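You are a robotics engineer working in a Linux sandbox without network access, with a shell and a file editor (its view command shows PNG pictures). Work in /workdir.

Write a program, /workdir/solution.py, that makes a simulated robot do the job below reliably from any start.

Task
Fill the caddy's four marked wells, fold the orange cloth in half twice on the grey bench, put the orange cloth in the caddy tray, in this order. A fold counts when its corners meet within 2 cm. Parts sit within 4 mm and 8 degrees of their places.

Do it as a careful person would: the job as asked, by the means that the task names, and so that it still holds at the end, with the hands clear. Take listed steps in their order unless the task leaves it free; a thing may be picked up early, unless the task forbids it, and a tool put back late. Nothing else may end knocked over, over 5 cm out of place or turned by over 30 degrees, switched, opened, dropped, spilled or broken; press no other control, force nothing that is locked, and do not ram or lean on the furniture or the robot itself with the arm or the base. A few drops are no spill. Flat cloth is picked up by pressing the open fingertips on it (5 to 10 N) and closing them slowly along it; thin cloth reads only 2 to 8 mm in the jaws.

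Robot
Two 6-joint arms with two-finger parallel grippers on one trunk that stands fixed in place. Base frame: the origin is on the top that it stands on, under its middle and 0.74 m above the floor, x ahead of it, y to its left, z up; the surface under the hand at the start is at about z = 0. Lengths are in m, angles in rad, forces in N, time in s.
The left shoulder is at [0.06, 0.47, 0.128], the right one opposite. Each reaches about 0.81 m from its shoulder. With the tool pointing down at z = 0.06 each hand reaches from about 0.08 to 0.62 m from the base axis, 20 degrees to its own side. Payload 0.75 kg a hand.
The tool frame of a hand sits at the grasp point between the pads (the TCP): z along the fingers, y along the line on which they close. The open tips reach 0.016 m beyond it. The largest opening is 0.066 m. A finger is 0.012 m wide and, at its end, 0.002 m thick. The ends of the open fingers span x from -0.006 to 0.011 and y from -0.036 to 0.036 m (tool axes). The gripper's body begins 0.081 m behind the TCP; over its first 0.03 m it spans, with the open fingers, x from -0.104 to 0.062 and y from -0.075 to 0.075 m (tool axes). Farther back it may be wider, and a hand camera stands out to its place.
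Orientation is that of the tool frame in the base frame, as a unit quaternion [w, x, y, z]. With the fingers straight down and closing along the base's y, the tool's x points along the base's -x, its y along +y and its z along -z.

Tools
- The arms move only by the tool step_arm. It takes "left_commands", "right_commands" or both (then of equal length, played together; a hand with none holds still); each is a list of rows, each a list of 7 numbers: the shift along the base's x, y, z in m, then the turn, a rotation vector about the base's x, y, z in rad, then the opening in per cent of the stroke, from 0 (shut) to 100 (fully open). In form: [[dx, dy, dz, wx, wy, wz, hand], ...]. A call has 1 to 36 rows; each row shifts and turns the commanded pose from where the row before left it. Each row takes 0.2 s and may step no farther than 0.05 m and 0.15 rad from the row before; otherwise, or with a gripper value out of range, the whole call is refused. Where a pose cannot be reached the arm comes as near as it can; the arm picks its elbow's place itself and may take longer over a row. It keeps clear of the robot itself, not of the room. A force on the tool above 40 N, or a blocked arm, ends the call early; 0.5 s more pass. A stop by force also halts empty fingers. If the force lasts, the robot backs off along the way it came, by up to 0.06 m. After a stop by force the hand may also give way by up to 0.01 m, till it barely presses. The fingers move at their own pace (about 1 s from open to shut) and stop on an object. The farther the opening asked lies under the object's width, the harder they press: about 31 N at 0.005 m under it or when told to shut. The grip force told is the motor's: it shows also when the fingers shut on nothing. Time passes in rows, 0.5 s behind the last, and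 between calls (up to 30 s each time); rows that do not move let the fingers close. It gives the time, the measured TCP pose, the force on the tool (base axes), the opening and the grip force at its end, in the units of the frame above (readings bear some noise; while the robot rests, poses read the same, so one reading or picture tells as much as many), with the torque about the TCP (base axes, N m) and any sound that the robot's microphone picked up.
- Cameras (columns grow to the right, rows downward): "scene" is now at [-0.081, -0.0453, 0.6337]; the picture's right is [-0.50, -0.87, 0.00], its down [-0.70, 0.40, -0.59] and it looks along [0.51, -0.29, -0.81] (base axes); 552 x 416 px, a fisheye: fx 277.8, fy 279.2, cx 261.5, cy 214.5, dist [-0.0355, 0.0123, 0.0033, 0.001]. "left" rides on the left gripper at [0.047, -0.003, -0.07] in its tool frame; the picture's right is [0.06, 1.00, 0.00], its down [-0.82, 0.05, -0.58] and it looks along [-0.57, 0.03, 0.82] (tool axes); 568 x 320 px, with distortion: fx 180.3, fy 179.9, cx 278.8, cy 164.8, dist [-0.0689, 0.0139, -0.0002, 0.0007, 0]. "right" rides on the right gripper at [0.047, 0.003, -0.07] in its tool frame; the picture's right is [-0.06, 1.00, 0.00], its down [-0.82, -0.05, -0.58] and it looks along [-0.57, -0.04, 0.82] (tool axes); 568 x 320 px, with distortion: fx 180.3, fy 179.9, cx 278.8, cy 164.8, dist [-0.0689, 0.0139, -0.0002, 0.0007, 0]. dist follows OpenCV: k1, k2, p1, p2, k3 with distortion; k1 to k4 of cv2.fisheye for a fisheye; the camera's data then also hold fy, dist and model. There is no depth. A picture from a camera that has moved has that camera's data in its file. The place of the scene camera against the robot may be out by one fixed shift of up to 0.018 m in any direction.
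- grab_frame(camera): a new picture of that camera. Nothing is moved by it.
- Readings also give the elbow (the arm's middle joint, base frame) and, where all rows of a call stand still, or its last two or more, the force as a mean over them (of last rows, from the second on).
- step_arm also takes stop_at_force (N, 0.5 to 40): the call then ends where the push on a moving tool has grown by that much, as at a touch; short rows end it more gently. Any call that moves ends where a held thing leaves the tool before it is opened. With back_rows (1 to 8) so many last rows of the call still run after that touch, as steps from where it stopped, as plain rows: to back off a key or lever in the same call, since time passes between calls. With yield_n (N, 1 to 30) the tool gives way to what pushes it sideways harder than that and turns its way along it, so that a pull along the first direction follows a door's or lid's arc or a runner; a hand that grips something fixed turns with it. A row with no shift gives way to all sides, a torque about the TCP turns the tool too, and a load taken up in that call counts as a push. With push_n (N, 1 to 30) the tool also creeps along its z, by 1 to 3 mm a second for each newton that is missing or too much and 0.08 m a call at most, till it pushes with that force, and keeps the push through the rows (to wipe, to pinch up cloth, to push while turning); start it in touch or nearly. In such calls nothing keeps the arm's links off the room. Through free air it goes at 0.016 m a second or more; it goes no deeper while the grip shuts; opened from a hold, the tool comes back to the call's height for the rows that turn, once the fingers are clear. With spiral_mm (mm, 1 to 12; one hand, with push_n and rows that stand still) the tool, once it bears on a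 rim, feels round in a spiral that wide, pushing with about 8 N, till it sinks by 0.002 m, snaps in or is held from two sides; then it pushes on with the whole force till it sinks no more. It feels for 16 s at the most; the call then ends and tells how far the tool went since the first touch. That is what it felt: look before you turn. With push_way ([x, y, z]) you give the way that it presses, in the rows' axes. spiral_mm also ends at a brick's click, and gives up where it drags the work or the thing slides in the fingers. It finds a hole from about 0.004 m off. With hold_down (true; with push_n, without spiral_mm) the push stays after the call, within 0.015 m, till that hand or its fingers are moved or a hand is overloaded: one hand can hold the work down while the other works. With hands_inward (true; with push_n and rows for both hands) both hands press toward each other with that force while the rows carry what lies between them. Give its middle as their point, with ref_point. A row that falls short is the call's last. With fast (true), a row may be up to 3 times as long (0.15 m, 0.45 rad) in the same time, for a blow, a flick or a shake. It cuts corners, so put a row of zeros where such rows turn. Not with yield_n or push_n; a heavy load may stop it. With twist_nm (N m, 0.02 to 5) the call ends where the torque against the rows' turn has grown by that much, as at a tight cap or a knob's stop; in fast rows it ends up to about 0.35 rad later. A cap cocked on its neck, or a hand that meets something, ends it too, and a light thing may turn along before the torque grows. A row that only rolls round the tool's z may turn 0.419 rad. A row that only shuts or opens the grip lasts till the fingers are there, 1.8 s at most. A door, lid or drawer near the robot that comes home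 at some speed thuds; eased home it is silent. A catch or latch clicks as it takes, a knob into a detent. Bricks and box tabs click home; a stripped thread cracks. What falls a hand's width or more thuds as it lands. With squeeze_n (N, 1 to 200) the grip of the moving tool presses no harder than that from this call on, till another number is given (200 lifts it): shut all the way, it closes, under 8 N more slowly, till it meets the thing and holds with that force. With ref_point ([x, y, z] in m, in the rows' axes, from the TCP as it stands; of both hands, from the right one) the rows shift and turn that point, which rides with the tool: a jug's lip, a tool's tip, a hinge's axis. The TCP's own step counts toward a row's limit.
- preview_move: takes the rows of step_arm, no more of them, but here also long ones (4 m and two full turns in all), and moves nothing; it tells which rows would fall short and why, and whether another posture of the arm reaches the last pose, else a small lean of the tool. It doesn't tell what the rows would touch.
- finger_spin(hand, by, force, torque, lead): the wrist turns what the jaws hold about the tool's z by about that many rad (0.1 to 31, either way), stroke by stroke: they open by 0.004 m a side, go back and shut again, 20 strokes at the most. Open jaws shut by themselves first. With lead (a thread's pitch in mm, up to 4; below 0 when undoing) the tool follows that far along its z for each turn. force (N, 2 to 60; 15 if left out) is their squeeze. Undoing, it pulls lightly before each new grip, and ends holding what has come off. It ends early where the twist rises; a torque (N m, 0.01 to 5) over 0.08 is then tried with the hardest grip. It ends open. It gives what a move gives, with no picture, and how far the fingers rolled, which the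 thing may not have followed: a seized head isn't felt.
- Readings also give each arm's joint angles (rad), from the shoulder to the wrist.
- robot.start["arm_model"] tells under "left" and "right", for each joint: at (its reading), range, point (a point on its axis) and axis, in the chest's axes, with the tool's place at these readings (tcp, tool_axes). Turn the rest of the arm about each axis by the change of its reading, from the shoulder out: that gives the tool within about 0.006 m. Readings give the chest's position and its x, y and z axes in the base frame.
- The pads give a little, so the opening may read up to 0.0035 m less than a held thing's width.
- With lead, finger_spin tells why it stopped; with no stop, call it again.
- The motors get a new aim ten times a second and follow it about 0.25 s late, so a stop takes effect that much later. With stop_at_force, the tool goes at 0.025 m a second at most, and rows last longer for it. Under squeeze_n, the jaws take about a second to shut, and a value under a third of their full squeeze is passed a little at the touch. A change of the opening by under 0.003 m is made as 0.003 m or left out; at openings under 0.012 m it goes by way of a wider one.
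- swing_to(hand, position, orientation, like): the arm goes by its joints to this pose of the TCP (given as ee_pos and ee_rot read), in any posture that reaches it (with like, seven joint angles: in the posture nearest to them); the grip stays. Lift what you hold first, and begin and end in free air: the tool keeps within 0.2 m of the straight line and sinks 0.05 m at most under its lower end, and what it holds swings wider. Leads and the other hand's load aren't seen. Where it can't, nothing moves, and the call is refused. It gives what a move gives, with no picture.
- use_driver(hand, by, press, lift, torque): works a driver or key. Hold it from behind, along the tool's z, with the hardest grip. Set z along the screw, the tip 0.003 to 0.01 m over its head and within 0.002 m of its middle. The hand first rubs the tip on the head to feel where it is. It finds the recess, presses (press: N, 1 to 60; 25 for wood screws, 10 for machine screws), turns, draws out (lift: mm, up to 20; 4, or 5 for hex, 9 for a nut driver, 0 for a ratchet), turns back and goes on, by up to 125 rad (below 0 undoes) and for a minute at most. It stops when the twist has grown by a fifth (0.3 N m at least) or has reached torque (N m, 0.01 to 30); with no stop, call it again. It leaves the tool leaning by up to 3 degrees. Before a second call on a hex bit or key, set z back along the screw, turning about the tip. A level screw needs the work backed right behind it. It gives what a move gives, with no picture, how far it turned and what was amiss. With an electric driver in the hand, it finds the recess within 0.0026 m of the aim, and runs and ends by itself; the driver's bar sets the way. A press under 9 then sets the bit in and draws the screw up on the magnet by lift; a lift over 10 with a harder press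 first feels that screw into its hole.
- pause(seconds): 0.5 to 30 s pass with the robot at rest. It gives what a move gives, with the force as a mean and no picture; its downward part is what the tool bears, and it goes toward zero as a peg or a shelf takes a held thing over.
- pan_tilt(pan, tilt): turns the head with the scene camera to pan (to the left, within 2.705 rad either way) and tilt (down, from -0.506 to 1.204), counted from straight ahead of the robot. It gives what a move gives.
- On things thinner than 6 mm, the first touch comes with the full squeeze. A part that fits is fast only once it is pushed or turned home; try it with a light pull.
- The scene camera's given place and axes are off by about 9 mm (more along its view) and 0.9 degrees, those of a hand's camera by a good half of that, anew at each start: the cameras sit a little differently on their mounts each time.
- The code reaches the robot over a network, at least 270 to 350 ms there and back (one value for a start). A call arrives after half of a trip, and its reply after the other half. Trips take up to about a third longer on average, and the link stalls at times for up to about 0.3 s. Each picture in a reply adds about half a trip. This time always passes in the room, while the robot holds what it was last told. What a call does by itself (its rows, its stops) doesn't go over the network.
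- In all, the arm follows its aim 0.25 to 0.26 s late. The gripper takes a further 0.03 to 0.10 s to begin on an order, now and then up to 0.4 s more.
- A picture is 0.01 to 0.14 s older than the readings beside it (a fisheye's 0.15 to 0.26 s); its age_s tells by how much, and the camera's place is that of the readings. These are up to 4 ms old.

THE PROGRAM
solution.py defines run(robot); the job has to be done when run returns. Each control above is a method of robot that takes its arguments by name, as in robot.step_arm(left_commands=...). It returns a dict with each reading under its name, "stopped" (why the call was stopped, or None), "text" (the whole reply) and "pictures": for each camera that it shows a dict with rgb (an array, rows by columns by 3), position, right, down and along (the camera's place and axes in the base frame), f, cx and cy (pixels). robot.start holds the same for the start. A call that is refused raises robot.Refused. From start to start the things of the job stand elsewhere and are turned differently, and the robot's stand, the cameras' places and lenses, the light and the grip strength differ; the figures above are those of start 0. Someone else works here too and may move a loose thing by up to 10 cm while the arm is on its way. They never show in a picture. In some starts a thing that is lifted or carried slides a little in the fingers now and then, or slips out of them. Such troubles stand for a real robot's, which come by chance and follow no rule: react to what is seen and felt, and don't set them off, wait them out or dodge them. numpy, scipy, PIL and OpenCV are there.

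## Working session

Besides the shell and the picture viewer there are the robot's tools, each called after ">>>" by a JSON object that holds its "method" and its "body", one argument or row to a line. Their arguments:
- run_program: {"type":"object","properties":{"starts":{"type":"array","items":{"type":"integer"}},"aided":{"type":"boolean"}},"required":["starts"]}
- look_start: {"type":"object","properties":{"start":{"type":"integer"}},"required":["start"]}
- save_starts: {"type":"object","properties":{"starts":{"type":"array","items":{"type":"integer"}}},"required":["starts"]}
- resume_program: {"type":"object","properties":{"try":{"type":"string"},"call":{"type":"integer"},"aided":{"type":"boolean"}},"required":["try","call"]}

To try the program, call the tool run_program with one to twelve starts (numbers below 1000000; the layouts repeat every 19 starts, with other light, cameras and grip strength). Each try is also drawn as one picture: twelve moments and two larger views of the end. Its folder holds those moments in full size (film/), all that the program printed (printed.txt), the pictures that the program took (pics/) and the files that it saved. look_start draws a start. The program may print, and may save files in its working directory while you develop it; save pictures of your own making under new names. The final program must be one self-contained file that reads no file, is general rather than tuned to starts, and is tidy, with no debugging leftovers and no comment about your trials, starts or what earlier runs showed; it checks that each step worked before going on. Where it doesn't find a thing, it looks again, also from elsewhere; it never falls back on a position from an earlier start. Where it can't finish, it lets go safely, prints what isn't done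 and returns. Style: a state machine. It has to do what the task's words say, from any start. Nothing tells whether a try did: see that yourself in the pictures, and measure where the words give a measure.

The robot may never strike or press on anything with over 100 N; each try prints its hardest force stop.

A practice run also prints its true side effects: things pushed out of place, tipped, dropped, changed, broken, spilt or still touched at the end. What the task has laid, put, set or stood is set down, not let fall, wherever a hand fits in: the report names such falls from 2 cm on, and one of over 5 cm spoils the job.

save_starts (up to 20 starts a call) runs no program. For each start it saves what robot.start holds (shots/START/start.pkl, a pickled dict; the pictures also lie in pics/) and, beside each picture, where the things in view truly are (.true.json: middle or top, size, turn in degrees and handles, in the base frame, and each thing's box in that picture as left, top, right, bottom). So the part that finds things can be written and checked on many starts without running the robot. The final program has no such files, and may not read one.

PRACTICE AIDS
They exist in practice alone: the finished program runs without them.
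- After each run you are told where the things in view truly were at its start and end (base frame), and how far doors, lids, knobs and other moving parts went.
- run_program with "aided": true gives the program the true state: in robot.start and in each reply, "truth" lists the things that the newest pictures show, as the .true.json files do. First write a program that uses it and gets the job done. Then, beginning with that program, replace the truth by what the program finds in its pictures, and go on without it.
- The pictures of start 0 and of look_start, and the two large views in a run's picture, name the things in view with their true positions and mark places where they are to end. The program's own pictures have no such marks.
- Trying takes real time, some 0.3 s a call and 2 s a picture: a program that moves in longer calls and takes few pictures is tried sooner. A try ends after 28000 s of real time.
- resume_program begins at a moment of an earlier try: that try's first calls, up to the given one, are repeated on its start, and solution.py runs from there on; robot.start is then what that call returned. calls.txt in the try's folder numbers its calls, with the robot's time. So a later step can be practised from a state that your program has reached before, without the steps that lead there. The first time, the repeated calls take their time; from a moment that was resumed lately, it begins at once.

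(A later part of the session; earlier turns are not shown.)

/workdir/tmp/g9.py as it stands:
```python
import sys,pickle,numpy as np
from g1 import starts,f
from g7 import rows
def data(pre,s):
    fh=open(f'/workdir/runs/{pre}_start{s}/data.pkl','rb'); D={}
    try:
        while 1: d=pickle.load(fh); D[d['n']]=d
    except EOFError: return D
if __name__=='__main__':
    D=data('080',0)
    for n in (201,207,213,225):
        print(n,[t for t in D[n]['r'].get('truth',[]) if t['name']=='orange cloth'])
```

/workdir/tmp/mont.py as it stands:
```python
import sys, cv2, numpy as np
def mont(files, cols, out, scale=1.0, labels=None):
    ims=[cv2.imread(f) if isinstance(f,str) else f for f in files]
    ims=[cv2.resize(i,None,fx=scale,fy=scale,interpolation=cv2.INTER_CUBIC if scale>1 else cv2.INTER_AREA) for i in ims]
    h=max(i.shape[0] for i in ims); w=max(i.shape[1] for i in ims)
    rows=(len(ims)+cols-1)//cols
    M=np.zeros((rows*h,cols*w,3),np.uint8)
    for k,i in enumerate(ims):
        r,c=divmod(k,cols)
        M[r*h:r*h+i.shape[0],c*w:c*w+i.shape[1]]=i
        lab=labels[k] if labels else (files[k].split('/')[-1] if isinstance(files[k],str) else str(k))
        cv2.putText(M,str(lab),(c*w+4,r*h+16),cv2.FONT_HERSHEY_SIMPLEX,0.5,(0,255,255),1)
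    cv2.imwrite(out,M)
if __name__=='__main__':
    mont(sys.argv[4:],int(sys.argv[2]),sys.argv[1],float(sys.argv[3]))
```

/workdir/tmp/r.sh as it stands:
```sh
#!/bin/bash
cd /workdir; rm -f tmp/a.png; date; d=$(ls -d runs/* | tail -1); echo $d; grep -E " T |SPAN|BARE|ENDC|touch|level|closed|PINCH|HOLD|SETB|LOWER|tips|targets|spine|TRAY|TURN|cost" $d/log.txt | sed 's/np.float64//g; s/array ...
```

```bash
cd /workdir; cat tmp/after.py; python tmp/after.py 081 "T FOLD1" 2 w 4 0.85 0 3 5 8 12 15 18 11
```

```text
# after.py PREFIX regex offsets letters cols scale starts...: debug pictures near the first log line matching
import sys,re,glob,os
sys.path.insert(0,'/workdir/tmp')
from mont import mont
pre,rx,count,letters,cols,scale=sys.argv[1:7]; fs=[];lb=[]
for s in sys.argv[7:]:
    r=f'/workdir/runs/{pre}_start{s}'; m=re.search(rf'^#(\d+) .*{rx}',open(r+'/log.txt').read(),re.M)
    if not m: continue
    f=sorted((x for x in glob.glob(f'{r}/[{letters}]0*.jpg') if int(x[-8:-4])>=int(m[1])),key=lambda x:x[-8:-4])[:int(count)]
    fs+=f; lb+=[f'{s}:{x[-9:-4]}' for x in f]
mont(fs,int(cols),'/workdir/tmp/a.png',float(scale),lb)
```

View /workdir/tmp/a.png

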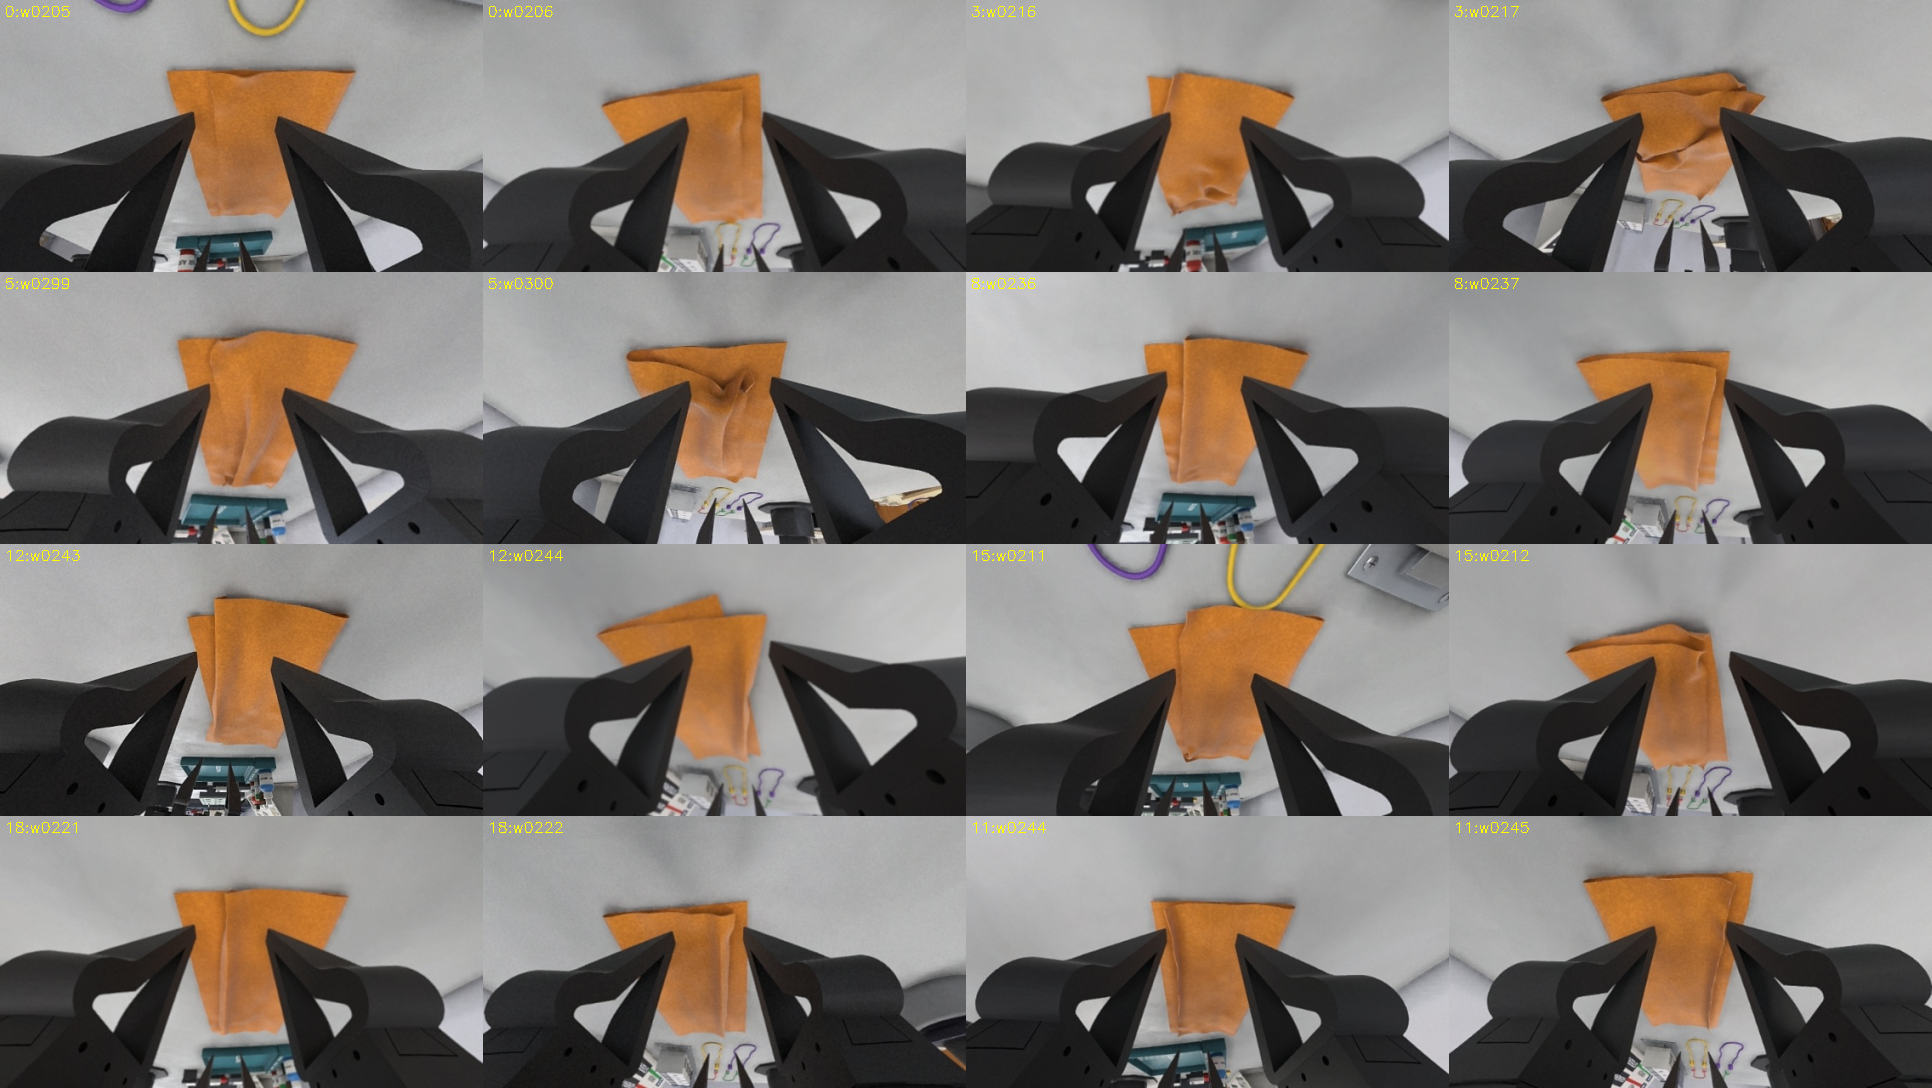

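```bash
cd /workdir/tmp; python g10.py 076 080 2>&1 | cut -c1-220; grep -n -E "^(TRAIL|HANG|FLIP|LANDING|OVER|ARC|DESCENT|UNROLL|ASIDE|SHORT)" ../dev_076/p9_fold.py ../dev_080/p9_fold.py
```

```text
076 1 sh 129,121 c65 z15 | do 114,122 c54 z12 t29/40 | do 117,122 c54 z5 t25/13 | FO 120,124 c56 z3 u-26,21
076 2 sh 136,134 c76 z12 | do 128,123 c63 z11 t30/40 | do 127,124 c63 z5 t28/15 | FO 129,124 c61 z3 u10,-1
076 5 sh 143,132 c79 z19 | do 116,132 c64 z11 t35/37 | do 115,133 c60 z6 t25/11 | FO 112,135 c58 z4 u-21,14
076 7 sh 137,151 c80 z13 | do 135,135 c69 z10 t39/41 | do 135,136 c69 z4 t38/14 | FO 137,135 c70 z2 u14,6
076 9 sh 138,161 c85 z14 | do 119,135 c64 z11 t27/39 | do 120,136 c63 z5 t25/14 | FO 119,136 c61 z4 u-6,10
076 11 sh 137,131 c75 z11 | do 124,118 c59 z11 t26/40 | do 128,119 c62 z5 t29/14 | FO 132,128 c64 z4 u8,8
076 12 sh 130,143 c76 z14 | do 128,117 c62 z11 t32/39 | do 124,118 c61 z6 t26/17 | FO 125,121 c61 z4 u4,-7
076 16 sh 123,134 c72 z14 | do 119,118 c60 z13 t38/42 | do 113,106 c52 z7 t26/15 | FO 121,124 c62 z5 u-6,44
076 17 sh 147,126 c74 z14 | do 134,115 c62 z10 t33/40 | do 133,112 c58 z5 t26/12 | FO 135,114 c57 z4 u11,-9
076 18 sh 135,128 c75 z13 | do 124,122 c63 z12 t34/40 | do 127,120 c61 z6 t28/15 | FO 129,122 c60 z4 u1,-12
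080 0 sh 135,122 c74 z14 | hi 121,123 c58 z11 t37/40 | do 125,117 c58 z3 t31/2 | FO 122,123 c60 z3 u7,61
080 2 sh 148,143 c83 z13 | hi 135,115 c66 z13 t37/41 | do 133,107 c59 z5 t26/4 | FO 135,121 c64 z5 u30,2
080 3 sh 152,151 c89 z14 | hi 136,123 c65 z10 t32/39 | do 129,124 c63 z4 t25/7 | hi 134,129 c68 z9 t42/37 | do 131,130 c66 z4 t32/8 | hi 137,123 c67 z9 t37/39 | do 132,124 c64 z4 t24/6 | FO 136,124 c63 z3 u5,-14
080 4 sh 144,130 c76 z18 | hi 121,127 c63 z13 t41/41 | hi 121,130 c63 z13 t41/41 | hi 118,123 c59 z12 t38/38 | do 119,120 c55 z6 t29/8 | FO 121,122 c52 z5 u3,-2
080 6 sh 127,120 c69 z10 | hi 127,111 c64 z10 t48/42 | hi 130,116 c64 z10 t46/43 | hi 133,121 c67 z10 t46/39 | do 126,126 c64 z5 t36/2 | hi 135,127 c68 z11 t45/39 | do 130,127 c64 z4 t35/2 | hi 135,128 c68 z10 t43/38 | d
080 7 sh 149,151 c86 z12 | hi 135,135 c70 z9 t43/39 | do 133,136 c69 z3 t33/3 | FO 136,138 c68 z3 u31,13
080 8 sh 134,122 c73 z13 | hi 121,130 c66 z12 t45/41 | hi 120,132 c63 z11 t41/39 | do 122,123 c59 z4 t33/4 | FO 121,129 c64 z4 u-12,65
080 9 sh 138,152 c86 z15 | hi 120,138 c64 z9 t30/39 | do 117,138 c64 z4 t29/5 | FO 120,138 c64 z4 u11,11
080 10 sh 120,142 c73 z15 | hi 121,115 c60 z10 t36/37 | hi 121,117 c61 z11 t37/38 | hi 122,116 c58 z11 t35/41 | do 123,119 c56 z3 t28/7 | FO 119,120 c57 z4 u1,22
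080 13 sh 130,137 c72 z14 | hi 136,124 c64 z10 t44/40 | do 135,133 c65 z3 t33/5 | hi 122,120 c60 z10 t33/39 | do 126,121 c58 z3 t19/4 | FO 125,121 c57 z3 u-7,-13
080 14 sh 143,115 c73 z16 | hi 136,124 c66 z11 t40/40 | do 137,121 c67 z4 t33/3 | FO 137,130 c65 z3 u3,-2
080 15 sh 129,99 c63 z17 | hi 113,115 c54 z11 t39/40 | hi 113,115 c55 z11 t39/39 | hi 113,115 c55 z11 t39/39 | do 110,103 c47 z4 t29/2 | FO 116,115 c53 z4 u47,-5
../dev_076/p9_fold.py:7:HANG = ((-0.175, 0.31), (-0.175, 0.29))
../dev_076/p9_fold.py:8:TRAIL = ((-0.175, 0.27), (-0.115, 0.24), (-0.025, 0.215), (0.075, 0.125), (0.115, 0.11))
../dev_076/p9_fold.py:17:FLIP = ((0.03, 0.055), (0.0, 0.095), (0.07, 0.11, 0.1), (0.125, 0.09, 0.3), (0.17, 0.055, 0.35), (0.175, 0.04, 0.35))
../dev_076/p9_fold.py:19:SHORT, LOW = 0.028, 0.015                   # the fingertips let go that far short of the lower corners, and that low
../dev_076/p9_fold.py:22:UNROLL = 0.037                              # the strip's end is let go that far short of its other end
../dev_080/p9_fold.py:7:HANG = ((-0.175, 0.31), (-0.175, 0.29))
../dev_080/p9_fold.py:8:TRAIL = ((-0.175, 0.27), (-0.115, 0.24), (-0.025, 0.215), (0.075, 0.125), (0.115, 0.11))
../dev_080/p9_fold.py:17:FLIP = ((0.03, 0.055), (0.0, 0.095), (0.07, 0.11, 0.1), (0.125, 0.09, 0.3), (0.17, 0.055, 0.35), (0.175, 0.04, 0.35))
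```

```bash
cd /workdir/tmp; cat g11.py; python g11.py 076 080 081 2>&1 | cut -c1-220
```

```text
import sys,pickle,numpy as np
from g1 import starts,f
from g7 import rows
from g9 import data
for pre in sys.argv[1:]:
  for s in starts(pre):
    L=rows(pre,s); D=None
    for i in [i for i,x in enumerate(L) if x['tag']=='FOLD2']:
        D=D or data(pre,s)
        js=[k for k in range(i) if L[k]['tag']=='hang']
        k=max(k for k in range(i) if L[k]['tag']=='before'); c=L[k]['c']; o=np.argsort(c[:,0]); held,lo=o[:2],o[2:]
        if js: z=L[js[-1]]['c'][:,2]; held=sorted(held,key=lambda n:z[n]); lo=sorted(lo,key=lambda n:z[n])
        out=[]; v=[x['l'].split()[-1] for x in L[k:i] if x['tag']=='VARIANT']
        for x in [x for x in L[k:i+1] if x['c'] is not None and x['tag'] in('over','high','down','free','FOLD2')]:
            t=[t for t in D[x['n']]['r'].get('truth',[]) if t['name']=='orange cloth']
            if not t: continue
            t=t[0]; q=np.array(t['corners'])*1000; c=x['c']; q=q[np.argsort(q[:,0])[:2]]; q=q[np.argsort(-q[:,1])]; e=c[lo,0].mean()
            tp=x.get('tips'); 
            out.append('%s %d,%d c%d z%d'%(x['tag'][:2],e-q[0,0],e-q[1,0],e-1000*t['centre'][0],1000*t['centre'][2])+(' t%d/%d'%(e-tp[0,0],tp[0,2]) if tp is not None else '')+(' u%d,%d'%tuple(e-c[held,0]) if x['tag'] in('free','FOLD2') else ''))
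        print(pre,s,v,' | '.join(out))
076 1 [] ov 128,111 c63 z13 | do 125,111 c60 z12 t40/37 | do 124,112 c59 z9 t39/23 | FO 126,104 c52 z6 u-4,-6
076 2 [] ov 125,123 c63 z14 | do 117,108 c56 z12 t38/36 | do 128,115 c62 z14 t41/41 | do 123,105 c56 z9 t34/19 | FO 130,100 c52 z6 u1,4
076 5 [] ov 117,112 c55 z14 | do 116,114 c58 z11 t43/39 | do 116,124 c62 z8 t39/22 | FO 117,116 c49 z5 u-15,-28
076 7 [] ov 132,118 c61 z13 | do 135,118 c61 z11 t42/38 | do 136,118 c61 z8 t39/22 | FO 138,123 c60 z5 u7,-4
076 9 [] ov 119,122 c57 z13 | do 123,116 c57 z12 t29/38 | do 123,118 c57 z8 t27/20 | FO 122,113 c49 z5 u-5,-22
076 11 [] ov 125,122 c58 z11 | do 135,120 c61 z9 t30/39 | do 135,121 c62 z7 t30/21 | FO 138,119 c57 z5 u2,-5
076 16 [] ov 137,118 c64 z12 | do 127,105 c54 z11 t20/38 | do 125,111 c58 z7 t21/20 | FO 125,91 c46 z7 u10,-18
076 17 [] ov 100,88 c34 z16 | do 113,84 c41 z13 t19/39 | do 108,87 c44 z13 t36/40 | do 106,82 c38 z9 t24/21 | FO 110,98 c40 z5 u-29,-21
076 18 [] ov 124,128 c66 z16 | do 124,119 c62 z15 t35/39 | do 124,115 c62 z11 t31/22 | FO 127,113 c60 z6 u21,8
080 0 ['0'] ov 117,118 c57 z14 | hi 119,115 c55 z12 t40/35 | do 113,121 c54 z7 t32/6 | fr 122,131 c57 z7 u17,-22 | FO 122,132 c56 z6 u-18,-23
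080 2 ['1'] ov 139,128 c73 z15 | hi 139,129 c74 z13 t56/38 | do 138,128 c72 z9 t49/16 | fr 140,124 c70 z8 u47,24 | FO 139,127 c69 z7 u22,25
080 3 ['1'] ov 109,117 c52 z12 | hi 130,107 c58 z10 t42/41 | do 130,94 c50 z6 t30/14 | fr 126,73 c38 z6 u28,-2 | FO 125,75 c40 z5 u64,15
080 4 ['1'] ov 121,136 c68 z15 | hi 121,133 c69 z13 t41/39 | do 120,132 c68 z9 t38/19 | fr 124,135 c68 z7 u31,-5 | FO 123,138 c68 z6 u11,-9
080 6 ['1'] ov 128,110 c57 z12 | hi 132,110 c58 z12 t42/39 | do 128,113 c57 z7 t36/18 | fr 131,113 c54 z7 u15,-15 | FO 132,113 c54 z6 u0,-16
080 7 ['0'] ov 122,102 c46 z14 | hi 125,67 c42 z12 t37/39 | do 122,68 c39 z6 t28/6 | fr 120,52 c28 z6 u10,-11 | FO 117,45 c24 z5 u0,-12
080 8 ['1'] ov 120,111 c53 z16 | hi 128,109 c57 z12 t42/37 | do 128,109 c57 z11 t42/23 | fr 129,112 c56 z8 u28,-2 | FO 129,113 c55 z8 u12,-3
080 9 ['1'] ov 120,124 c59 z14 | hi 125,120 c60 z12 t38/39 | hi 129,118 c61 z12 t38/38 | do 128,118 c60 z10 t33/20 | fr 126,121 c58 z6 u12,-4 | FO 127,123 c58 z5 u-3,-5
080 13 ['0'] ov 123,121 c61 z12 | hi 124,114 c60 z11 t38/35 | do 124,112 c58 z7 t22/10 | fr 124,108 c53 z6 u8,-7 | FO 124,112 c55 z6 u1,-12
080 14 ['0'] ov 132,126 c62 z10 | hi 132,110 c55 z9 t31/35 | do 132,101 c52 z5 t16/12 | fr 136,109 c53 z5 u12,-5 | FO 138,117 c57 z4 u5,-4
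080 15 ['0'] ov 123,132 c62 z18 | hi 120,132 c64 z15 t43/38 | hi 108,135 c63 z16 t38/40 | do 108,126 c58 z8 t30/3 | fr 111,128 c55 z8 u-4,-28 | FO 109,134 c57 z7 u-18,-24
081 0 [] ov 148,129 c95 z35 t135/110 | hi 137,120 c68 z18 t68/61 | hi 139,116 c67 z10 t65/32 | do 138,116 c62 z6 t41/15 | fr 139,118 c62 z4 u37,11 | FO 138,119 c62 z4 u26,10
081 1 [] ov 154,131 c103 z34 t142/105 | hi 147,133 c80 z18 t70/62 | hi 141,133 c74 z10 t51/31 | do 135,133 c68 z8 t32/17 | fr 135,126 c64 z6 u16,19 | FO 137,131 c67 z5 u5,20
081 5 [] ov 154,143 c102 z34 t145/105 | hi 151,150 c91 z18 t89/62 | hi 145,149 c82 z10 t57/30 | do 137,149 c77 z8 t40/11 | fr 139,142 c74 z7 u45,21 | FO 138,144 c74 z7 u21,21
081 8 [] ov 143,126 c94 z38 t132/106 | hi 143,140 c79 z21 t80/63 | hi 137,140 c71 z12 t53/30 | do 127,130 c63 z10 t32/15 | fr 129,125 c60 z8 u14,-3 | FO 128,122 c57 z7 u-3,-7
081 10 [] ov 119,123 c84 z33 t120/106 | hi 124,112 c59 z16 t59/62 | hi 130,109 c57 z8 t47/32 | do 130,105 c52 z6 t31/15 | fr 131,99 c49 z5 u43,3 | FO 131,90 c45 z5 u40,3
081 11 [] ov 154,144 c97 z32 t139/105 | hi 164,144 c87 z16 t96/62 | hi 139,111 c65 z9 t45/32 | do 136,95 c56 z7 t27/15 | fr 137,98 c57 z7 u30,11 | FO 138,105 c59 z6 u16,11
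081 12 [] ov 156,133 c92 z38 t127/106 | hi 159,145 c83 z19 t98/63 | hi 154,131 c75 z11 t77/32 | do 138,106 c59 z9 t50/15 | fr 141,94 c52 z8 u90,2 | FO 140,101 c54 z7 u95,-13
081 15 [] ov 131,122 c86 z38 t121/110 | hi 124,123 c67 z20 t75/62 | hi 118,116 c55 z12 t41/30 | do 117,108 c50 z9 t27/16 | fr 119,111 c50 z6 u-7,-14 | FO 118,113 c49 z6 u-22,-21
081 15 [] ov 149,137 c97 z35 t136/108 | hi 138,145 c80 z18 t80/60 | hi 136,141 c73 z11 t54/31 | do 131,125 c62 z8 t32/16 | fr 132,126 c61 z7 u18,4 | FO 132,128 c61 z6 u4,2
081 18 [] ov 155,133 c104 z34 t148/109 | hi 165,150 c96 z19 t107/62 | hi 152,138 c83 z12 t69/30 | do 142,147 c83 z8 t54/17 | fr 149,147 c82 z5 u53,24 | FO 151,146 c81 z5 u41,25
```

```bash
cd /workdir; for s in 0 1 5 8 10 11 18; do echo "== $s"; awk '/STATE raise_strip/{f=1} /T FOLD2/{if(f)exit} f' runs/081_start$s/log.txt | grep -E "T (over|high|down)|tips|AIM|LOWER|SEEN" | head -16 | sed -E 's/array//g; s/np.float64//g; s/ +/ /g; s/0\.([0-9]{3})[0-9]/.\1/g' | cut -c1-170; done
```

```text
== 0
#237 T over 0.31 0.138 [218 40 138] [220 62 113] [356 88 5] [359 55 7] meet [33, 33]
#237 tips [([.221, .044, .110]), ([ .225, -.053, 0.106 ])]
#239 SEEN ['right']
#239 LOWER 1 [(1.0, ([.386, .091, 0. ]), (2, ([-30, -3, 5]))), ((0.49), ([ .391, -.050, 0. ]), (3, ([-33, 105, 7])))]
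#239 AIM [399. 24. 0.] 11
#240 T high 0.28 0.089 [294 55 89] [286 76 65] [356 88 5] [359 55 7] meet [32, 33]
#240 tips [([.288, .059, .061]), ([ .308, -.034, .060])]
#242 SEEN ['left', 'right']
#242 LOWER 2 [((0.93), ([.353, 0.091 , 0. ]), (2, ([ 3, -3, 5]))), ((0.76), ([ .377, -.059, 0. ]), (3, ([-19, 114, 7])))]
#242 AIM [364. 23. 0.] 9
#243 T high 0.29 0.056 [306 63 56] [290 83 35] [356 88 5] [359 55 7] meet [33, 33]
#243 tips [([.292, .066, .032]), ([ .308, -.027, .031])]
#245 SEEN ['right']
#245 LOWER 1 [((0.93), ([.350, .090, 0. ]), (2, ([ 5, -2, 5]))), ((0.56), ([ .375, -.060, 0. ]), (3, ([-16, 115, 7])))]
#245 AIM [362. 23. 0.] 9
#246 T down 0.29 0.038 [331 65 38] [315 84 18] [356 88 5] [359 55 6] meet [31, 33, 43, 43, 47, 54]
== 1
#228 T over 0.31 0.132 [349 141 1] [221 109 108] [219 129 118] [376 106 1] meet [22, 44]
#228 tips [([.220, .092, .105]), ([.223, .016, 0.114 ])]
#230 SEEN ['left']
#230 LOWER 1 [((0.33), ([.395, 0.092 , 0. ]), (3, ([-19, 14, 1]))), (1.0, ([ .399, -.030, 0. ]), (3, ([-23, 137, 1])))]
#230 AIM [384. 32. 0.] -11
#231 T high 0.29 0.082 [350 141 1] [297 108 70] [301 127 80] [376 106 1] meet [21, 43]
#231 tips [([.292, .093, .062]), ([.278, .018, .061])]
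#233 SEEN ['left', 'right']
#233 LOWER 2 [((0.22), ([.375, .102, 0. ]), (3, ([1, 3, 1]))), ((0.36), ([ .375, -.003, 0. ]), (3, ([ 1, 109, 1])))]
#233 AIM [373. 42. 0.] -2
#234 T high 0.29 0.054 [350 141 1] [316 104 43] [324 124 47] [376 105 1] meet [21, 44, 55, 65]
#234 tips [([.311, .089, .031]), ([.308, .011, .031])]
#236 SEEN ['left']
#236 LOWER 1 [((0.24), ([0.369 , .106, 0. ]), (3, ([ 7, -2, 1]))), ((0.36), ([.369, .000, 0. ]), (3, ([ 7, 104, 1])))]
#236 AIM [369. 46. 0.] 0
#237 T down 0.28 0.039 [350 141 1] [336 105 28] [343 126 32] [377 105 1] meet [22, 35, 45, 47, 49, 50]
== 5
#331 T over 0.31 0.128 [223 107 121] [218 128 103] [365 134 6] [366 101 3] meet [28, 33]
#331 tips [([.219, .108, .105]), ([.224, .034, 0.112 ])]
#333 SEEN ['left']
#333 LOWER 1 [((0.19), ([.374, .085, 0. ]), (3, ([-9, 16, 3]))), (1.0, ([ .380, -.033, 0. ]), (3, ([-15, 135, 3])))]
#333 AIM [352. 33. 0.] -23
#334 T high 0.29 0.08 [284 102 79] [283 125 63] [367 134 6] [367 101 3] meet [28, 33]
#334 tips [([.277, .107, .062]), ([.248, .047, .065])]
#336 SEEN ['right']
#336 LOWER 1 [((0.19), ([.377, .101, 0. ]), (3, ([-10, 0, 3]))), ((0.18), ([ .383, -.017, 0. ]), (3, ([-16, 119, 3])))]
#336 AIM [362. 46. 0.] -15
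#337 T high 0.29 0.045 [321 95 45] [313 119 33] [367 134 6] [367 101 3] meet [27, 33, 62, 62, 64]
#337 tips [([.309, 0.101 , .030]), ([.293, .032, .029])]
#339 SEEN []
#339 LOWER 0 [((0.19), ([.377, .101, 0. ]), (3, ([-10, 0, 3]))), ((0.18), ([ .383, -.017, 0. ]), (3, ([-16, 119, 3])))]
#339 AIM [362. 46. 0.] -15
#342 T down 0.28 0.031 [348 91 25] [340 115 13] [377 131 6] [376 98 3] meet [27, 33, 36, 40, 41, 52]
== 8
#268 T over 0.29 0.13 [220 118 113] [218 137 105] [346 174 1] [360 137 2] meet [20, 39]
#268 tips [([.220, .124, .106]), ([.228, .039, .109])]
#270 SEEN ['left']
#270 LOWER 1 [((0.29), ([.375, .130, 0. ]), (3, ([-15, 6, 2]))), (1.0, ([ .387, -.001, 0. ]), (3, ([-27, 139, 2])))]
#270 AIM [365. 71. 0.] -10
#271 T high 0.29 0.085 [275 128 72] [274 147 63] [348 174 1] [361 137 1] meet [21, 39]
#271 tips [([.274, .135, .063]), ([.264, .052, .061])]
#273 SEEN ['left', 'right']
#273 LOWER 2 [((0.09), ([.366, .134, 0. ]), (3, ([-6, 3, 1]))), ((0.17), ([.365, .033, 0. ]), (3, ([ -4, 104, 1])))]
#273 AIM [366. 74. 0.] 0
#274 T high 0.29 0.052 [305 116 38] [298 134 31] [348 174 1] [361 137 1] meet [20, 39, 69]
#274 tips [([.300, .122, .030]), ([.304, .038, .030])]
#276 SEEN []
#276 LOWER 0 [((0.09), ([.366, .134, 0. ]), (3, ([-6, 3, 1]))), ((0.17), ([.365, .033, 0. ]), (3, ([ -4, 104, 1])))]
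#276 AIM [366. 74. 0.] 0
#277 T down 0.28 0.037 [334 114 23] [327 132 16] [356 173 1] [369 137 1] meet [20, 38, 44, 47, 52, 66]
== 10
#260 T over 0.32 0.121 [223 183 99] [217 189 110] [342 251 6] [337 214 3] meet [13, 37]
#260 tips [([.219, 0.179 , .106]), ([.225, .108, .104])]
#262 SEEN ['right']
#262 LOWER 1 [(1.0, ([.373, .234, 0. ]), (2, ([-31, 17, 6]))), ((0.71), ([.383, .118, 0. ]), (3, ([-46, 96, 3])))]
#262 AIM [388. 179. 0.] 15
#263 T high 0.29 0.073 [276 198 42] [275 204 63] [342 251 6] [337 214 3] meet [21, 37]
#263 tips [([.279, .191, .062]), ([.300, .128, .061])]
#265 SEEN ['left', 'right']
#265 LOWER 2 [((0.9), ([.346, .245, 0. ]), (2, ([-4, 6, 6]))), ((0.78), ([.375, .114, 0. ]), (3, ([-38, 99, 3])))]
#265 AIM [365. 192. 0.] 19
#266 T high 0.29 0.038 [312 219 22] [285 221 29] [342 252 6] [337 215 3] meet [27, 31, 37, 47, 58, 68]
#266 tips [([.291, .207, 0.032 ]), ([.313, .151, .034])]
#268 SEEN []
#268 LOWER 0 [((0.9), ([.346, .245, 0. ]), (2, ([-4, 7, 6]))), ((0.78), ([.375, .114, 0. ]), (3, ([-38, 99, 3])))]
#268 AIM [365. 192. 0.] 19
#269 T down 0.29 0.03 [333 229 17] [310 231 13] [351 261 7] [347 224 2] meet [21, 23, 37, 38, 39, 51]
== 11
#275 T over 0.3 0.12 [212 153 102] [214 138 114] [360 161 16] [359 175 2] meet [19, 19]
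#275 tips [([.219, .131, .105]), ([.226, 0.047 , .108])]
#277 SEEN ['left']
#277 LOWER 1 [((0.04), ([.363, .157, 0. ]), (2, ([-3, 4, 16]))), (1.0, ([.372, .025, 0. ]), (2, ([-12, 136, 16])))]
#277 AIM [364. 92. 0.] 1
#278 T high 0.31 0.07 [251 162 62] [260 149 69] [360 161 16] [360 175 2] meet [17, 19]
#278 tips [([.263, .140, 0.062 ]), ([.262, .056, .062])]
#280 SEEN ['left', 'right']
#280 LOWER 2 [((0.05), ([.374, .148, 0. ]), (2, ([-14, 12, 16]))), ((0.31), ([.387, .055, 0. ]), (2, ([-27, 106, 16])))]
#280 AIM [381. 84. 0.] 6
#281 T high 0.28 0.039 [299 145 36] [311 133 39] [359 162 15] [358 175 2] meet [17, 18, 60, 65]
#281 tips [([.312, .124, .032]), ([.320, .043, .029])]
#283 SEEN []
#283 LOWER 0 [((0.05), ([.374, .148, 0. ]), (2, ([-15, 13, 15]))), ((0.31), ([.387, .055, 0. ]), (2, ([-28, 107, 15])))]
#283 AIM [381. 84. 0.] 6
#284 T down 0.27 0.035 [325 149 19] [337 137 22] [366 164 12] [365 174 1] meet [14, 17, 40, 44, 50, 50]
== 18
#253 T over 0.32 0.129 [220 15 129] [221 22 103] [366 38 4] [369 -9 2] meet [26, 47]
#253 tips [([.219, .011, .109]), ([ .225, -.077, .105])]
#255 SEEN ['left']
#255 LOWER 1 [((0.9), ([.363, .036, 0. ]), (2, ([3, 1, 4]))), (1.0, ([ .373, -0.096 , 0. ]), (3, ([-4, 87, 2])))]
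#255 AIM [362. -29. 0.] -1
#256 T high 0.33 0.084 [269 26 84] [263 33 59] [368 38 5] [370 -9 2] meet [26, 47]
#256 tips [([0.262 , .024, .062]), ([ .260, -.065, .060])]
#258 SEEN ['left']
#258 LOWER 1 [((0.91), ([.361, .041, 0. ]), (2, ([ 6, -3, 5]))), (1.0, ([ 0.372 , -.091, 0. ]), (3, ([-2, 82, 2])))]
#258 AIM [364. -24. 0.] 2
#259 T high 0.31 0.051 [316 27 51] [299 33 31] [368 38 5] [370 -9 2] meet [26, 47]
#259 tips [([.299, .025, .030]), ([ .299, -.062, .032])]
#261 SEEN ['right']
#261 LOWER 1 [((0.91), ([.357, .016, 0. ]), (2, ([11, 22, 5]))), ((0.64), ([ .367, -.116, 0. ]), (3, ([ 2, 107, 2])))]
#261 AIM [344. -48. 0.] -12
#263 T down 0.3 0.039 [336 6 37] [321 16 18] [375 31 5] [374 -16 3] meet [26, 47, 55, 56, 57, 63]
```

```bash
cd /workdir; python tmp/after.py 081 "T over" 6 h 6 0.72 1 5 8 11
```

```text
(no output)
```

View /workdir/tmp/a.png

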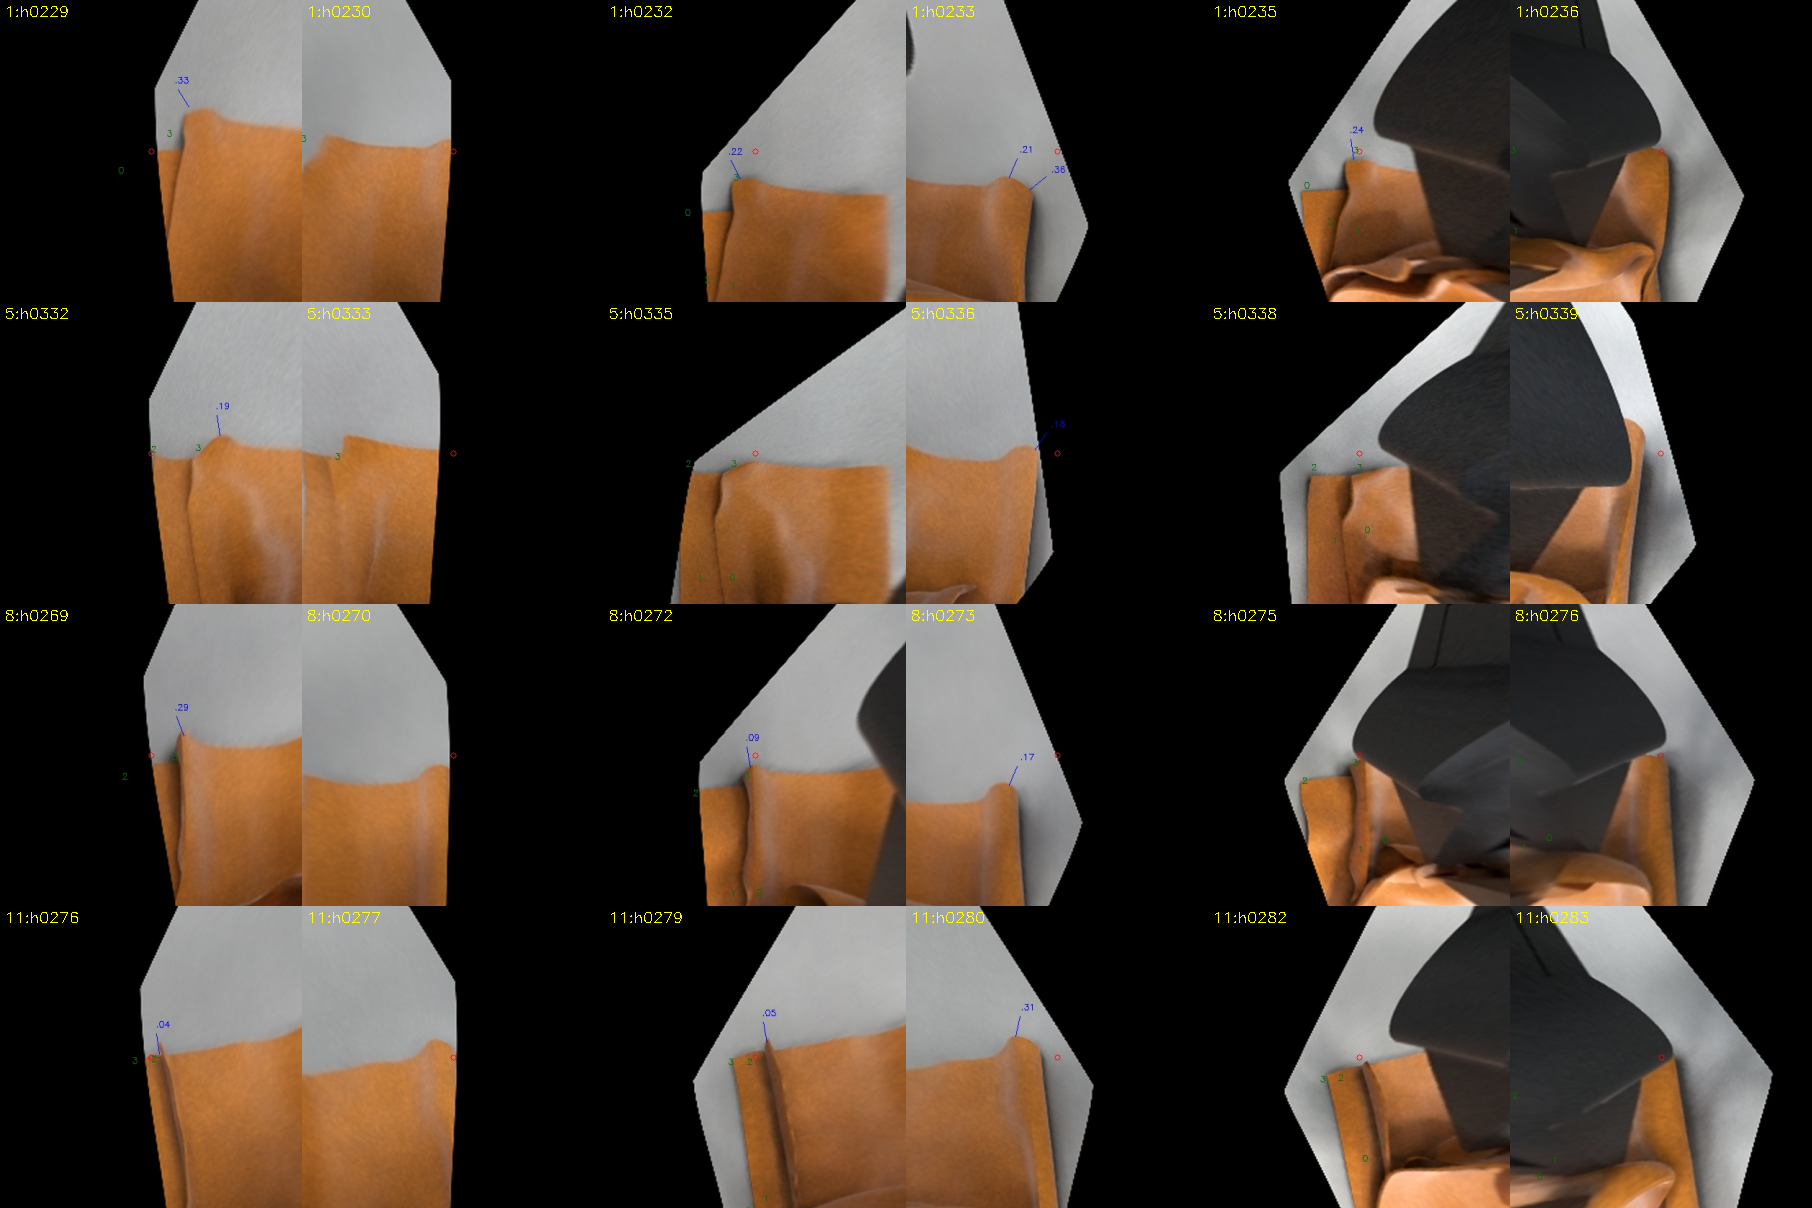

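```bash
cd /workdir; python tmp/after.py 081 "T short" 4 h 4 0.7 16 17; for s in 16 17; do grep -E "T short|tips|LOWER" runs/081_start$s/log.txt | head -9 | sed -E 's/array//g; s/np.float64//g; s/ +/ /g; s/0\.([0-9]{3})[0-9]/.\1/g' | cut -c1-170; done; echo; awk '/STATE close_fold/{n++} n==2' runs/081_start3/log.txt | head -40 | cut -c1-260
```

```text
#200 tips [([0.23 , .247, .016]), ([.229, .013, .015])] [.002, .001]
#207 tips [([.252, .248, 0.003 ]), ([.252, 0.012 , .003])] [(0.114), (0.111)]
#208 tips [([.233, .247, .006]), ([.234, .012, .003])] [(0.115), (0.118)]
#257 T short 0.62 0.13 [439 0 84] [442 256 130] [292 290 1] [281 24 3] meet []
#257 tips [([.440, .253, .098]), ([.438, .009, .088])]
#259 LOWER 1 [((0.83), ([.292, .285, 0. ]), (2, ([0, 5, 1]))), (1.0, ([.290, .009, 0. ]), (3, ([-9, 15, 3])))]
#261 T short 0.63 0.13 [440 0 88] [439 255 130] [288 284 1] [284 16 4] meet []
#261 tips [([0.438 , 0.252 , .099]), ([.439, .009, .092])]
#263 LOWER 1 [((0.79), ([.288, .279, 0. ]), (2, ([0, 5, 1]))), (1.0, ([.289, .004, 0. ]), (3, ([-6, 11, 4])))]
#238 tips [([.229, .282, .015]), ([.230, .047, .015])] [.002, .002]
#245 tips [([.253, .284, .003]), ([ .254, .047, -.004])] [(0.11), (0.119)]
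#246 tips [([.233, .283, .005]), ([ .234, .048, -.001])] [(0.114), (0.116)]
#269 T short 0.57 0.126 [438 33 115] [308 27 1] [286 292 8] [439 300 96] meet []
#269 tips [([.440, .279, .097]), ([.439, .047, .103])]
#271 LOWER 1 [((0.89), ([.271, .280, 0. ]), (2, ([14, 11, 8]))), (1.0, ([.270, .007, 0. ]), (1, ([37, 20, 1])))]
#273 T short 0.57 0.131 [436 32 120] [308 22 1] [286 290 8] [438 300 101] meet []
#273 tips [([.437, .280, .099]), ([.438, .046, .108])]
#275 LOWER 1 [((0.85), ([.271, .279, 0. ]), (2, ([14, 11, 8]))), (1.0, ([.271, .003, 0. ]), (1, ([36, 18, 1])))]

#248 == STATE close_fold 457.4 spray bottle
#248 AIM [392. 117.   0.] 15
#249    move left [0.2873 0.1381 0.0758] lag [-0.9 -0.8 -2.2] [ 0.2 -0.3  0. ] F [-7.5, 3.6, 0.4] 0.0032 24.6
#249    move right [0.3082 0.0592 0.0758] lag [-2.1  0.6 -0.1] [ 0.   0.7 -0.7] F [-8.5, -9.1, 0.5] 0.0024 25.2
#249 T high 0.29 0.084 [346 196   1] [285 140  73] [286 166  84] [358 174  15] meet [28, 28]
#249   tips [array([0.2842, 0.129 , 0.0597]), array([0.3   , 0.066 , 0.0619])]
#249 HOLD left 0.0032 24.6 (1, array([ 1, 11, 13]))
#249 HOLD right 0.0024 25.2 (1, array([-15,  74,  11]))
#250 TRUTH 0.29 [0.346 0.196 0.001 0.285 0.14  0.073 0.286 0.167 0.084 0.358 0.174 0.015]
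#251 TRUTH 0.29 [0.346 0.196 0.001 0.286 0.14  0.073 0.286 0.167 0.084 0.358 0.174 0.015]
#251 SEEN ['left', 'right']
#251 LOWER 2 [(np.float64(0.74), array([0.3368, 0.1946, 0.    ]), (0, array([9, 1, 1]))), (np.float64(0.45), array([0.3922, 0.0683, 0.    ]), (3, array([-34, 106,  15])))]
#251 AIM [363. 142.   0.] 26
#252    move left [0.2923 0.1598 0.0435] lag [ 5.3 -1.4  4.4] [-0.2 -0.5  0.4] F [0.2, -1.8, 3.1] 0.0032 24.6
#252    move right [0.3284 0.0859 0.0433] lag [-0.2  0.2  0.8] [ 0.1 -0.2 -0.1] F [-12.1, -12.9, 2.6] 0.0024 24.8
#252 T high 0.28 0.054 [349 196   1] [296 161  46] [293 188  54] [360 174  15] meet [28, 28]
#252   tips [array([0.2932, 0.1478, 0.0364]), array([0.3189, 0.0928, 0.0325])]
#252 HOLD left 0.0032 24.6 (1, array([ 3, 13, 10]))
#252 HOLD right 0.0024 24.8 (1, array([-23,  68,  13]))
#253 TRUTH 0.28 [0.349 0.197 0.001 0.296 0.161 0.046 0.293 0.188 0.055 0.36  0.174 0.015]
#254 TRUTH 0.28 [0.349 0.197 0.001 0.295 0.161 0.046 0.293 0.188 0.054 0.36  0.174 0.015]
#254 SEEN ['right']
#254 LOWER 1 [(np.float64(0.74), array([0.3383, 0.2083, 0.    ]), (0, array([ 11, -11,   1]))), (np.float64(0.36), array([0.3937, 0.082 , 0.    ]), (3, array([-34,  92,  15])))]
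#254 AIM [370. 159.   0.] 33
#255    move left [0.3208 0.1832 0.0275] lag [ 0.7  2.3 -0. ] [-0.3  0.2 -0. ] F [1.8, -1.6, 4.5] 0.0032 25.0
#255    move right [0.3651 0.1139 0.0273] lag [-3.7  1.5  9.6] [0.3 1.  0.2] F [-10.4, -11.5, 7.8] 0.0024 24.7
#255    settle [array([-0.6, -2.2, -0. ]), array([ 3.9, -1.5, -9.8])]
#256    move left [0.3202 0.181  0.0275] lag [ 1.3  4.2 -1.1] [-0.3  0.4  0.2] F [1.4, 1.5, 2.8] 0.0032 24.8
#256    move right [0.3691 0.1124 0.0175] lag [-6.   3.9 19.2] [1.3 1.1 0.1] F [-8.6, -10.9, 13.5] 0.0024 25.2
#256    settle [array([-0.6, -1.9,  1. ]), array([ 2.2, -2.6, -9.8])]
#257    move left [0.3196 0.1791 0.0285] lag [ 0.5  4.5 -2.8] [-0.2  0.8  0.1] F [-0.5, 1.9, 0.8] 0.0032 24.7
#257    move right [0.3713 0.1098 0.0077] lag [-5.8  8.5 28.9] [2.2 1.1 0.1] F [-7.3, -8.0, 17.5] 0.0026 25.2
#257 T down 0.27 0.032 [355 232   2] [317 187  24] [311 213  32] [370 213  15] meet [27, 27, 56, 59, 61, 62]
#257   tips [array([0.3166, 0.1726, 0.0143]), array([0.3586, 0.1278, 0.0254])] [0.0032, 0.0026]
#258    grip left 0.0347 0.0 [0.3171 0.1779 0.0311] [4.3, -0.4, 2.8]
#258    grip right 0.0354 0.2 [0.3619 0.1196 0.0401] [7.5, 11.8, 14.8]
#258 T parted 0.29 0.031 [358 236   1] [311 193  23] [316 219  30] [375 219  16] meet [27, 28, 53, 60, 67, 69]
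#259    move left [0.3411 0.1929 0.072 ] lag [ -3.8   4.  -11.9] [0.6 1.9 0.5] F [-0.9, -1.0, -7.8] 0.0358 0.0
#259    move right [0.3805 0.1179 0.0541] lag [ 0.8 -1.3 -4.2] [-0.4  1.   0. ] F [-4.4, -5.1, 2.0] 0.0365 0.0
#259 T free 0.3 0.03 [368 237   1] [321 199  14] [328 228   8] [383 221  16] meet [26, 30, 41, 56, 61, 65]
```

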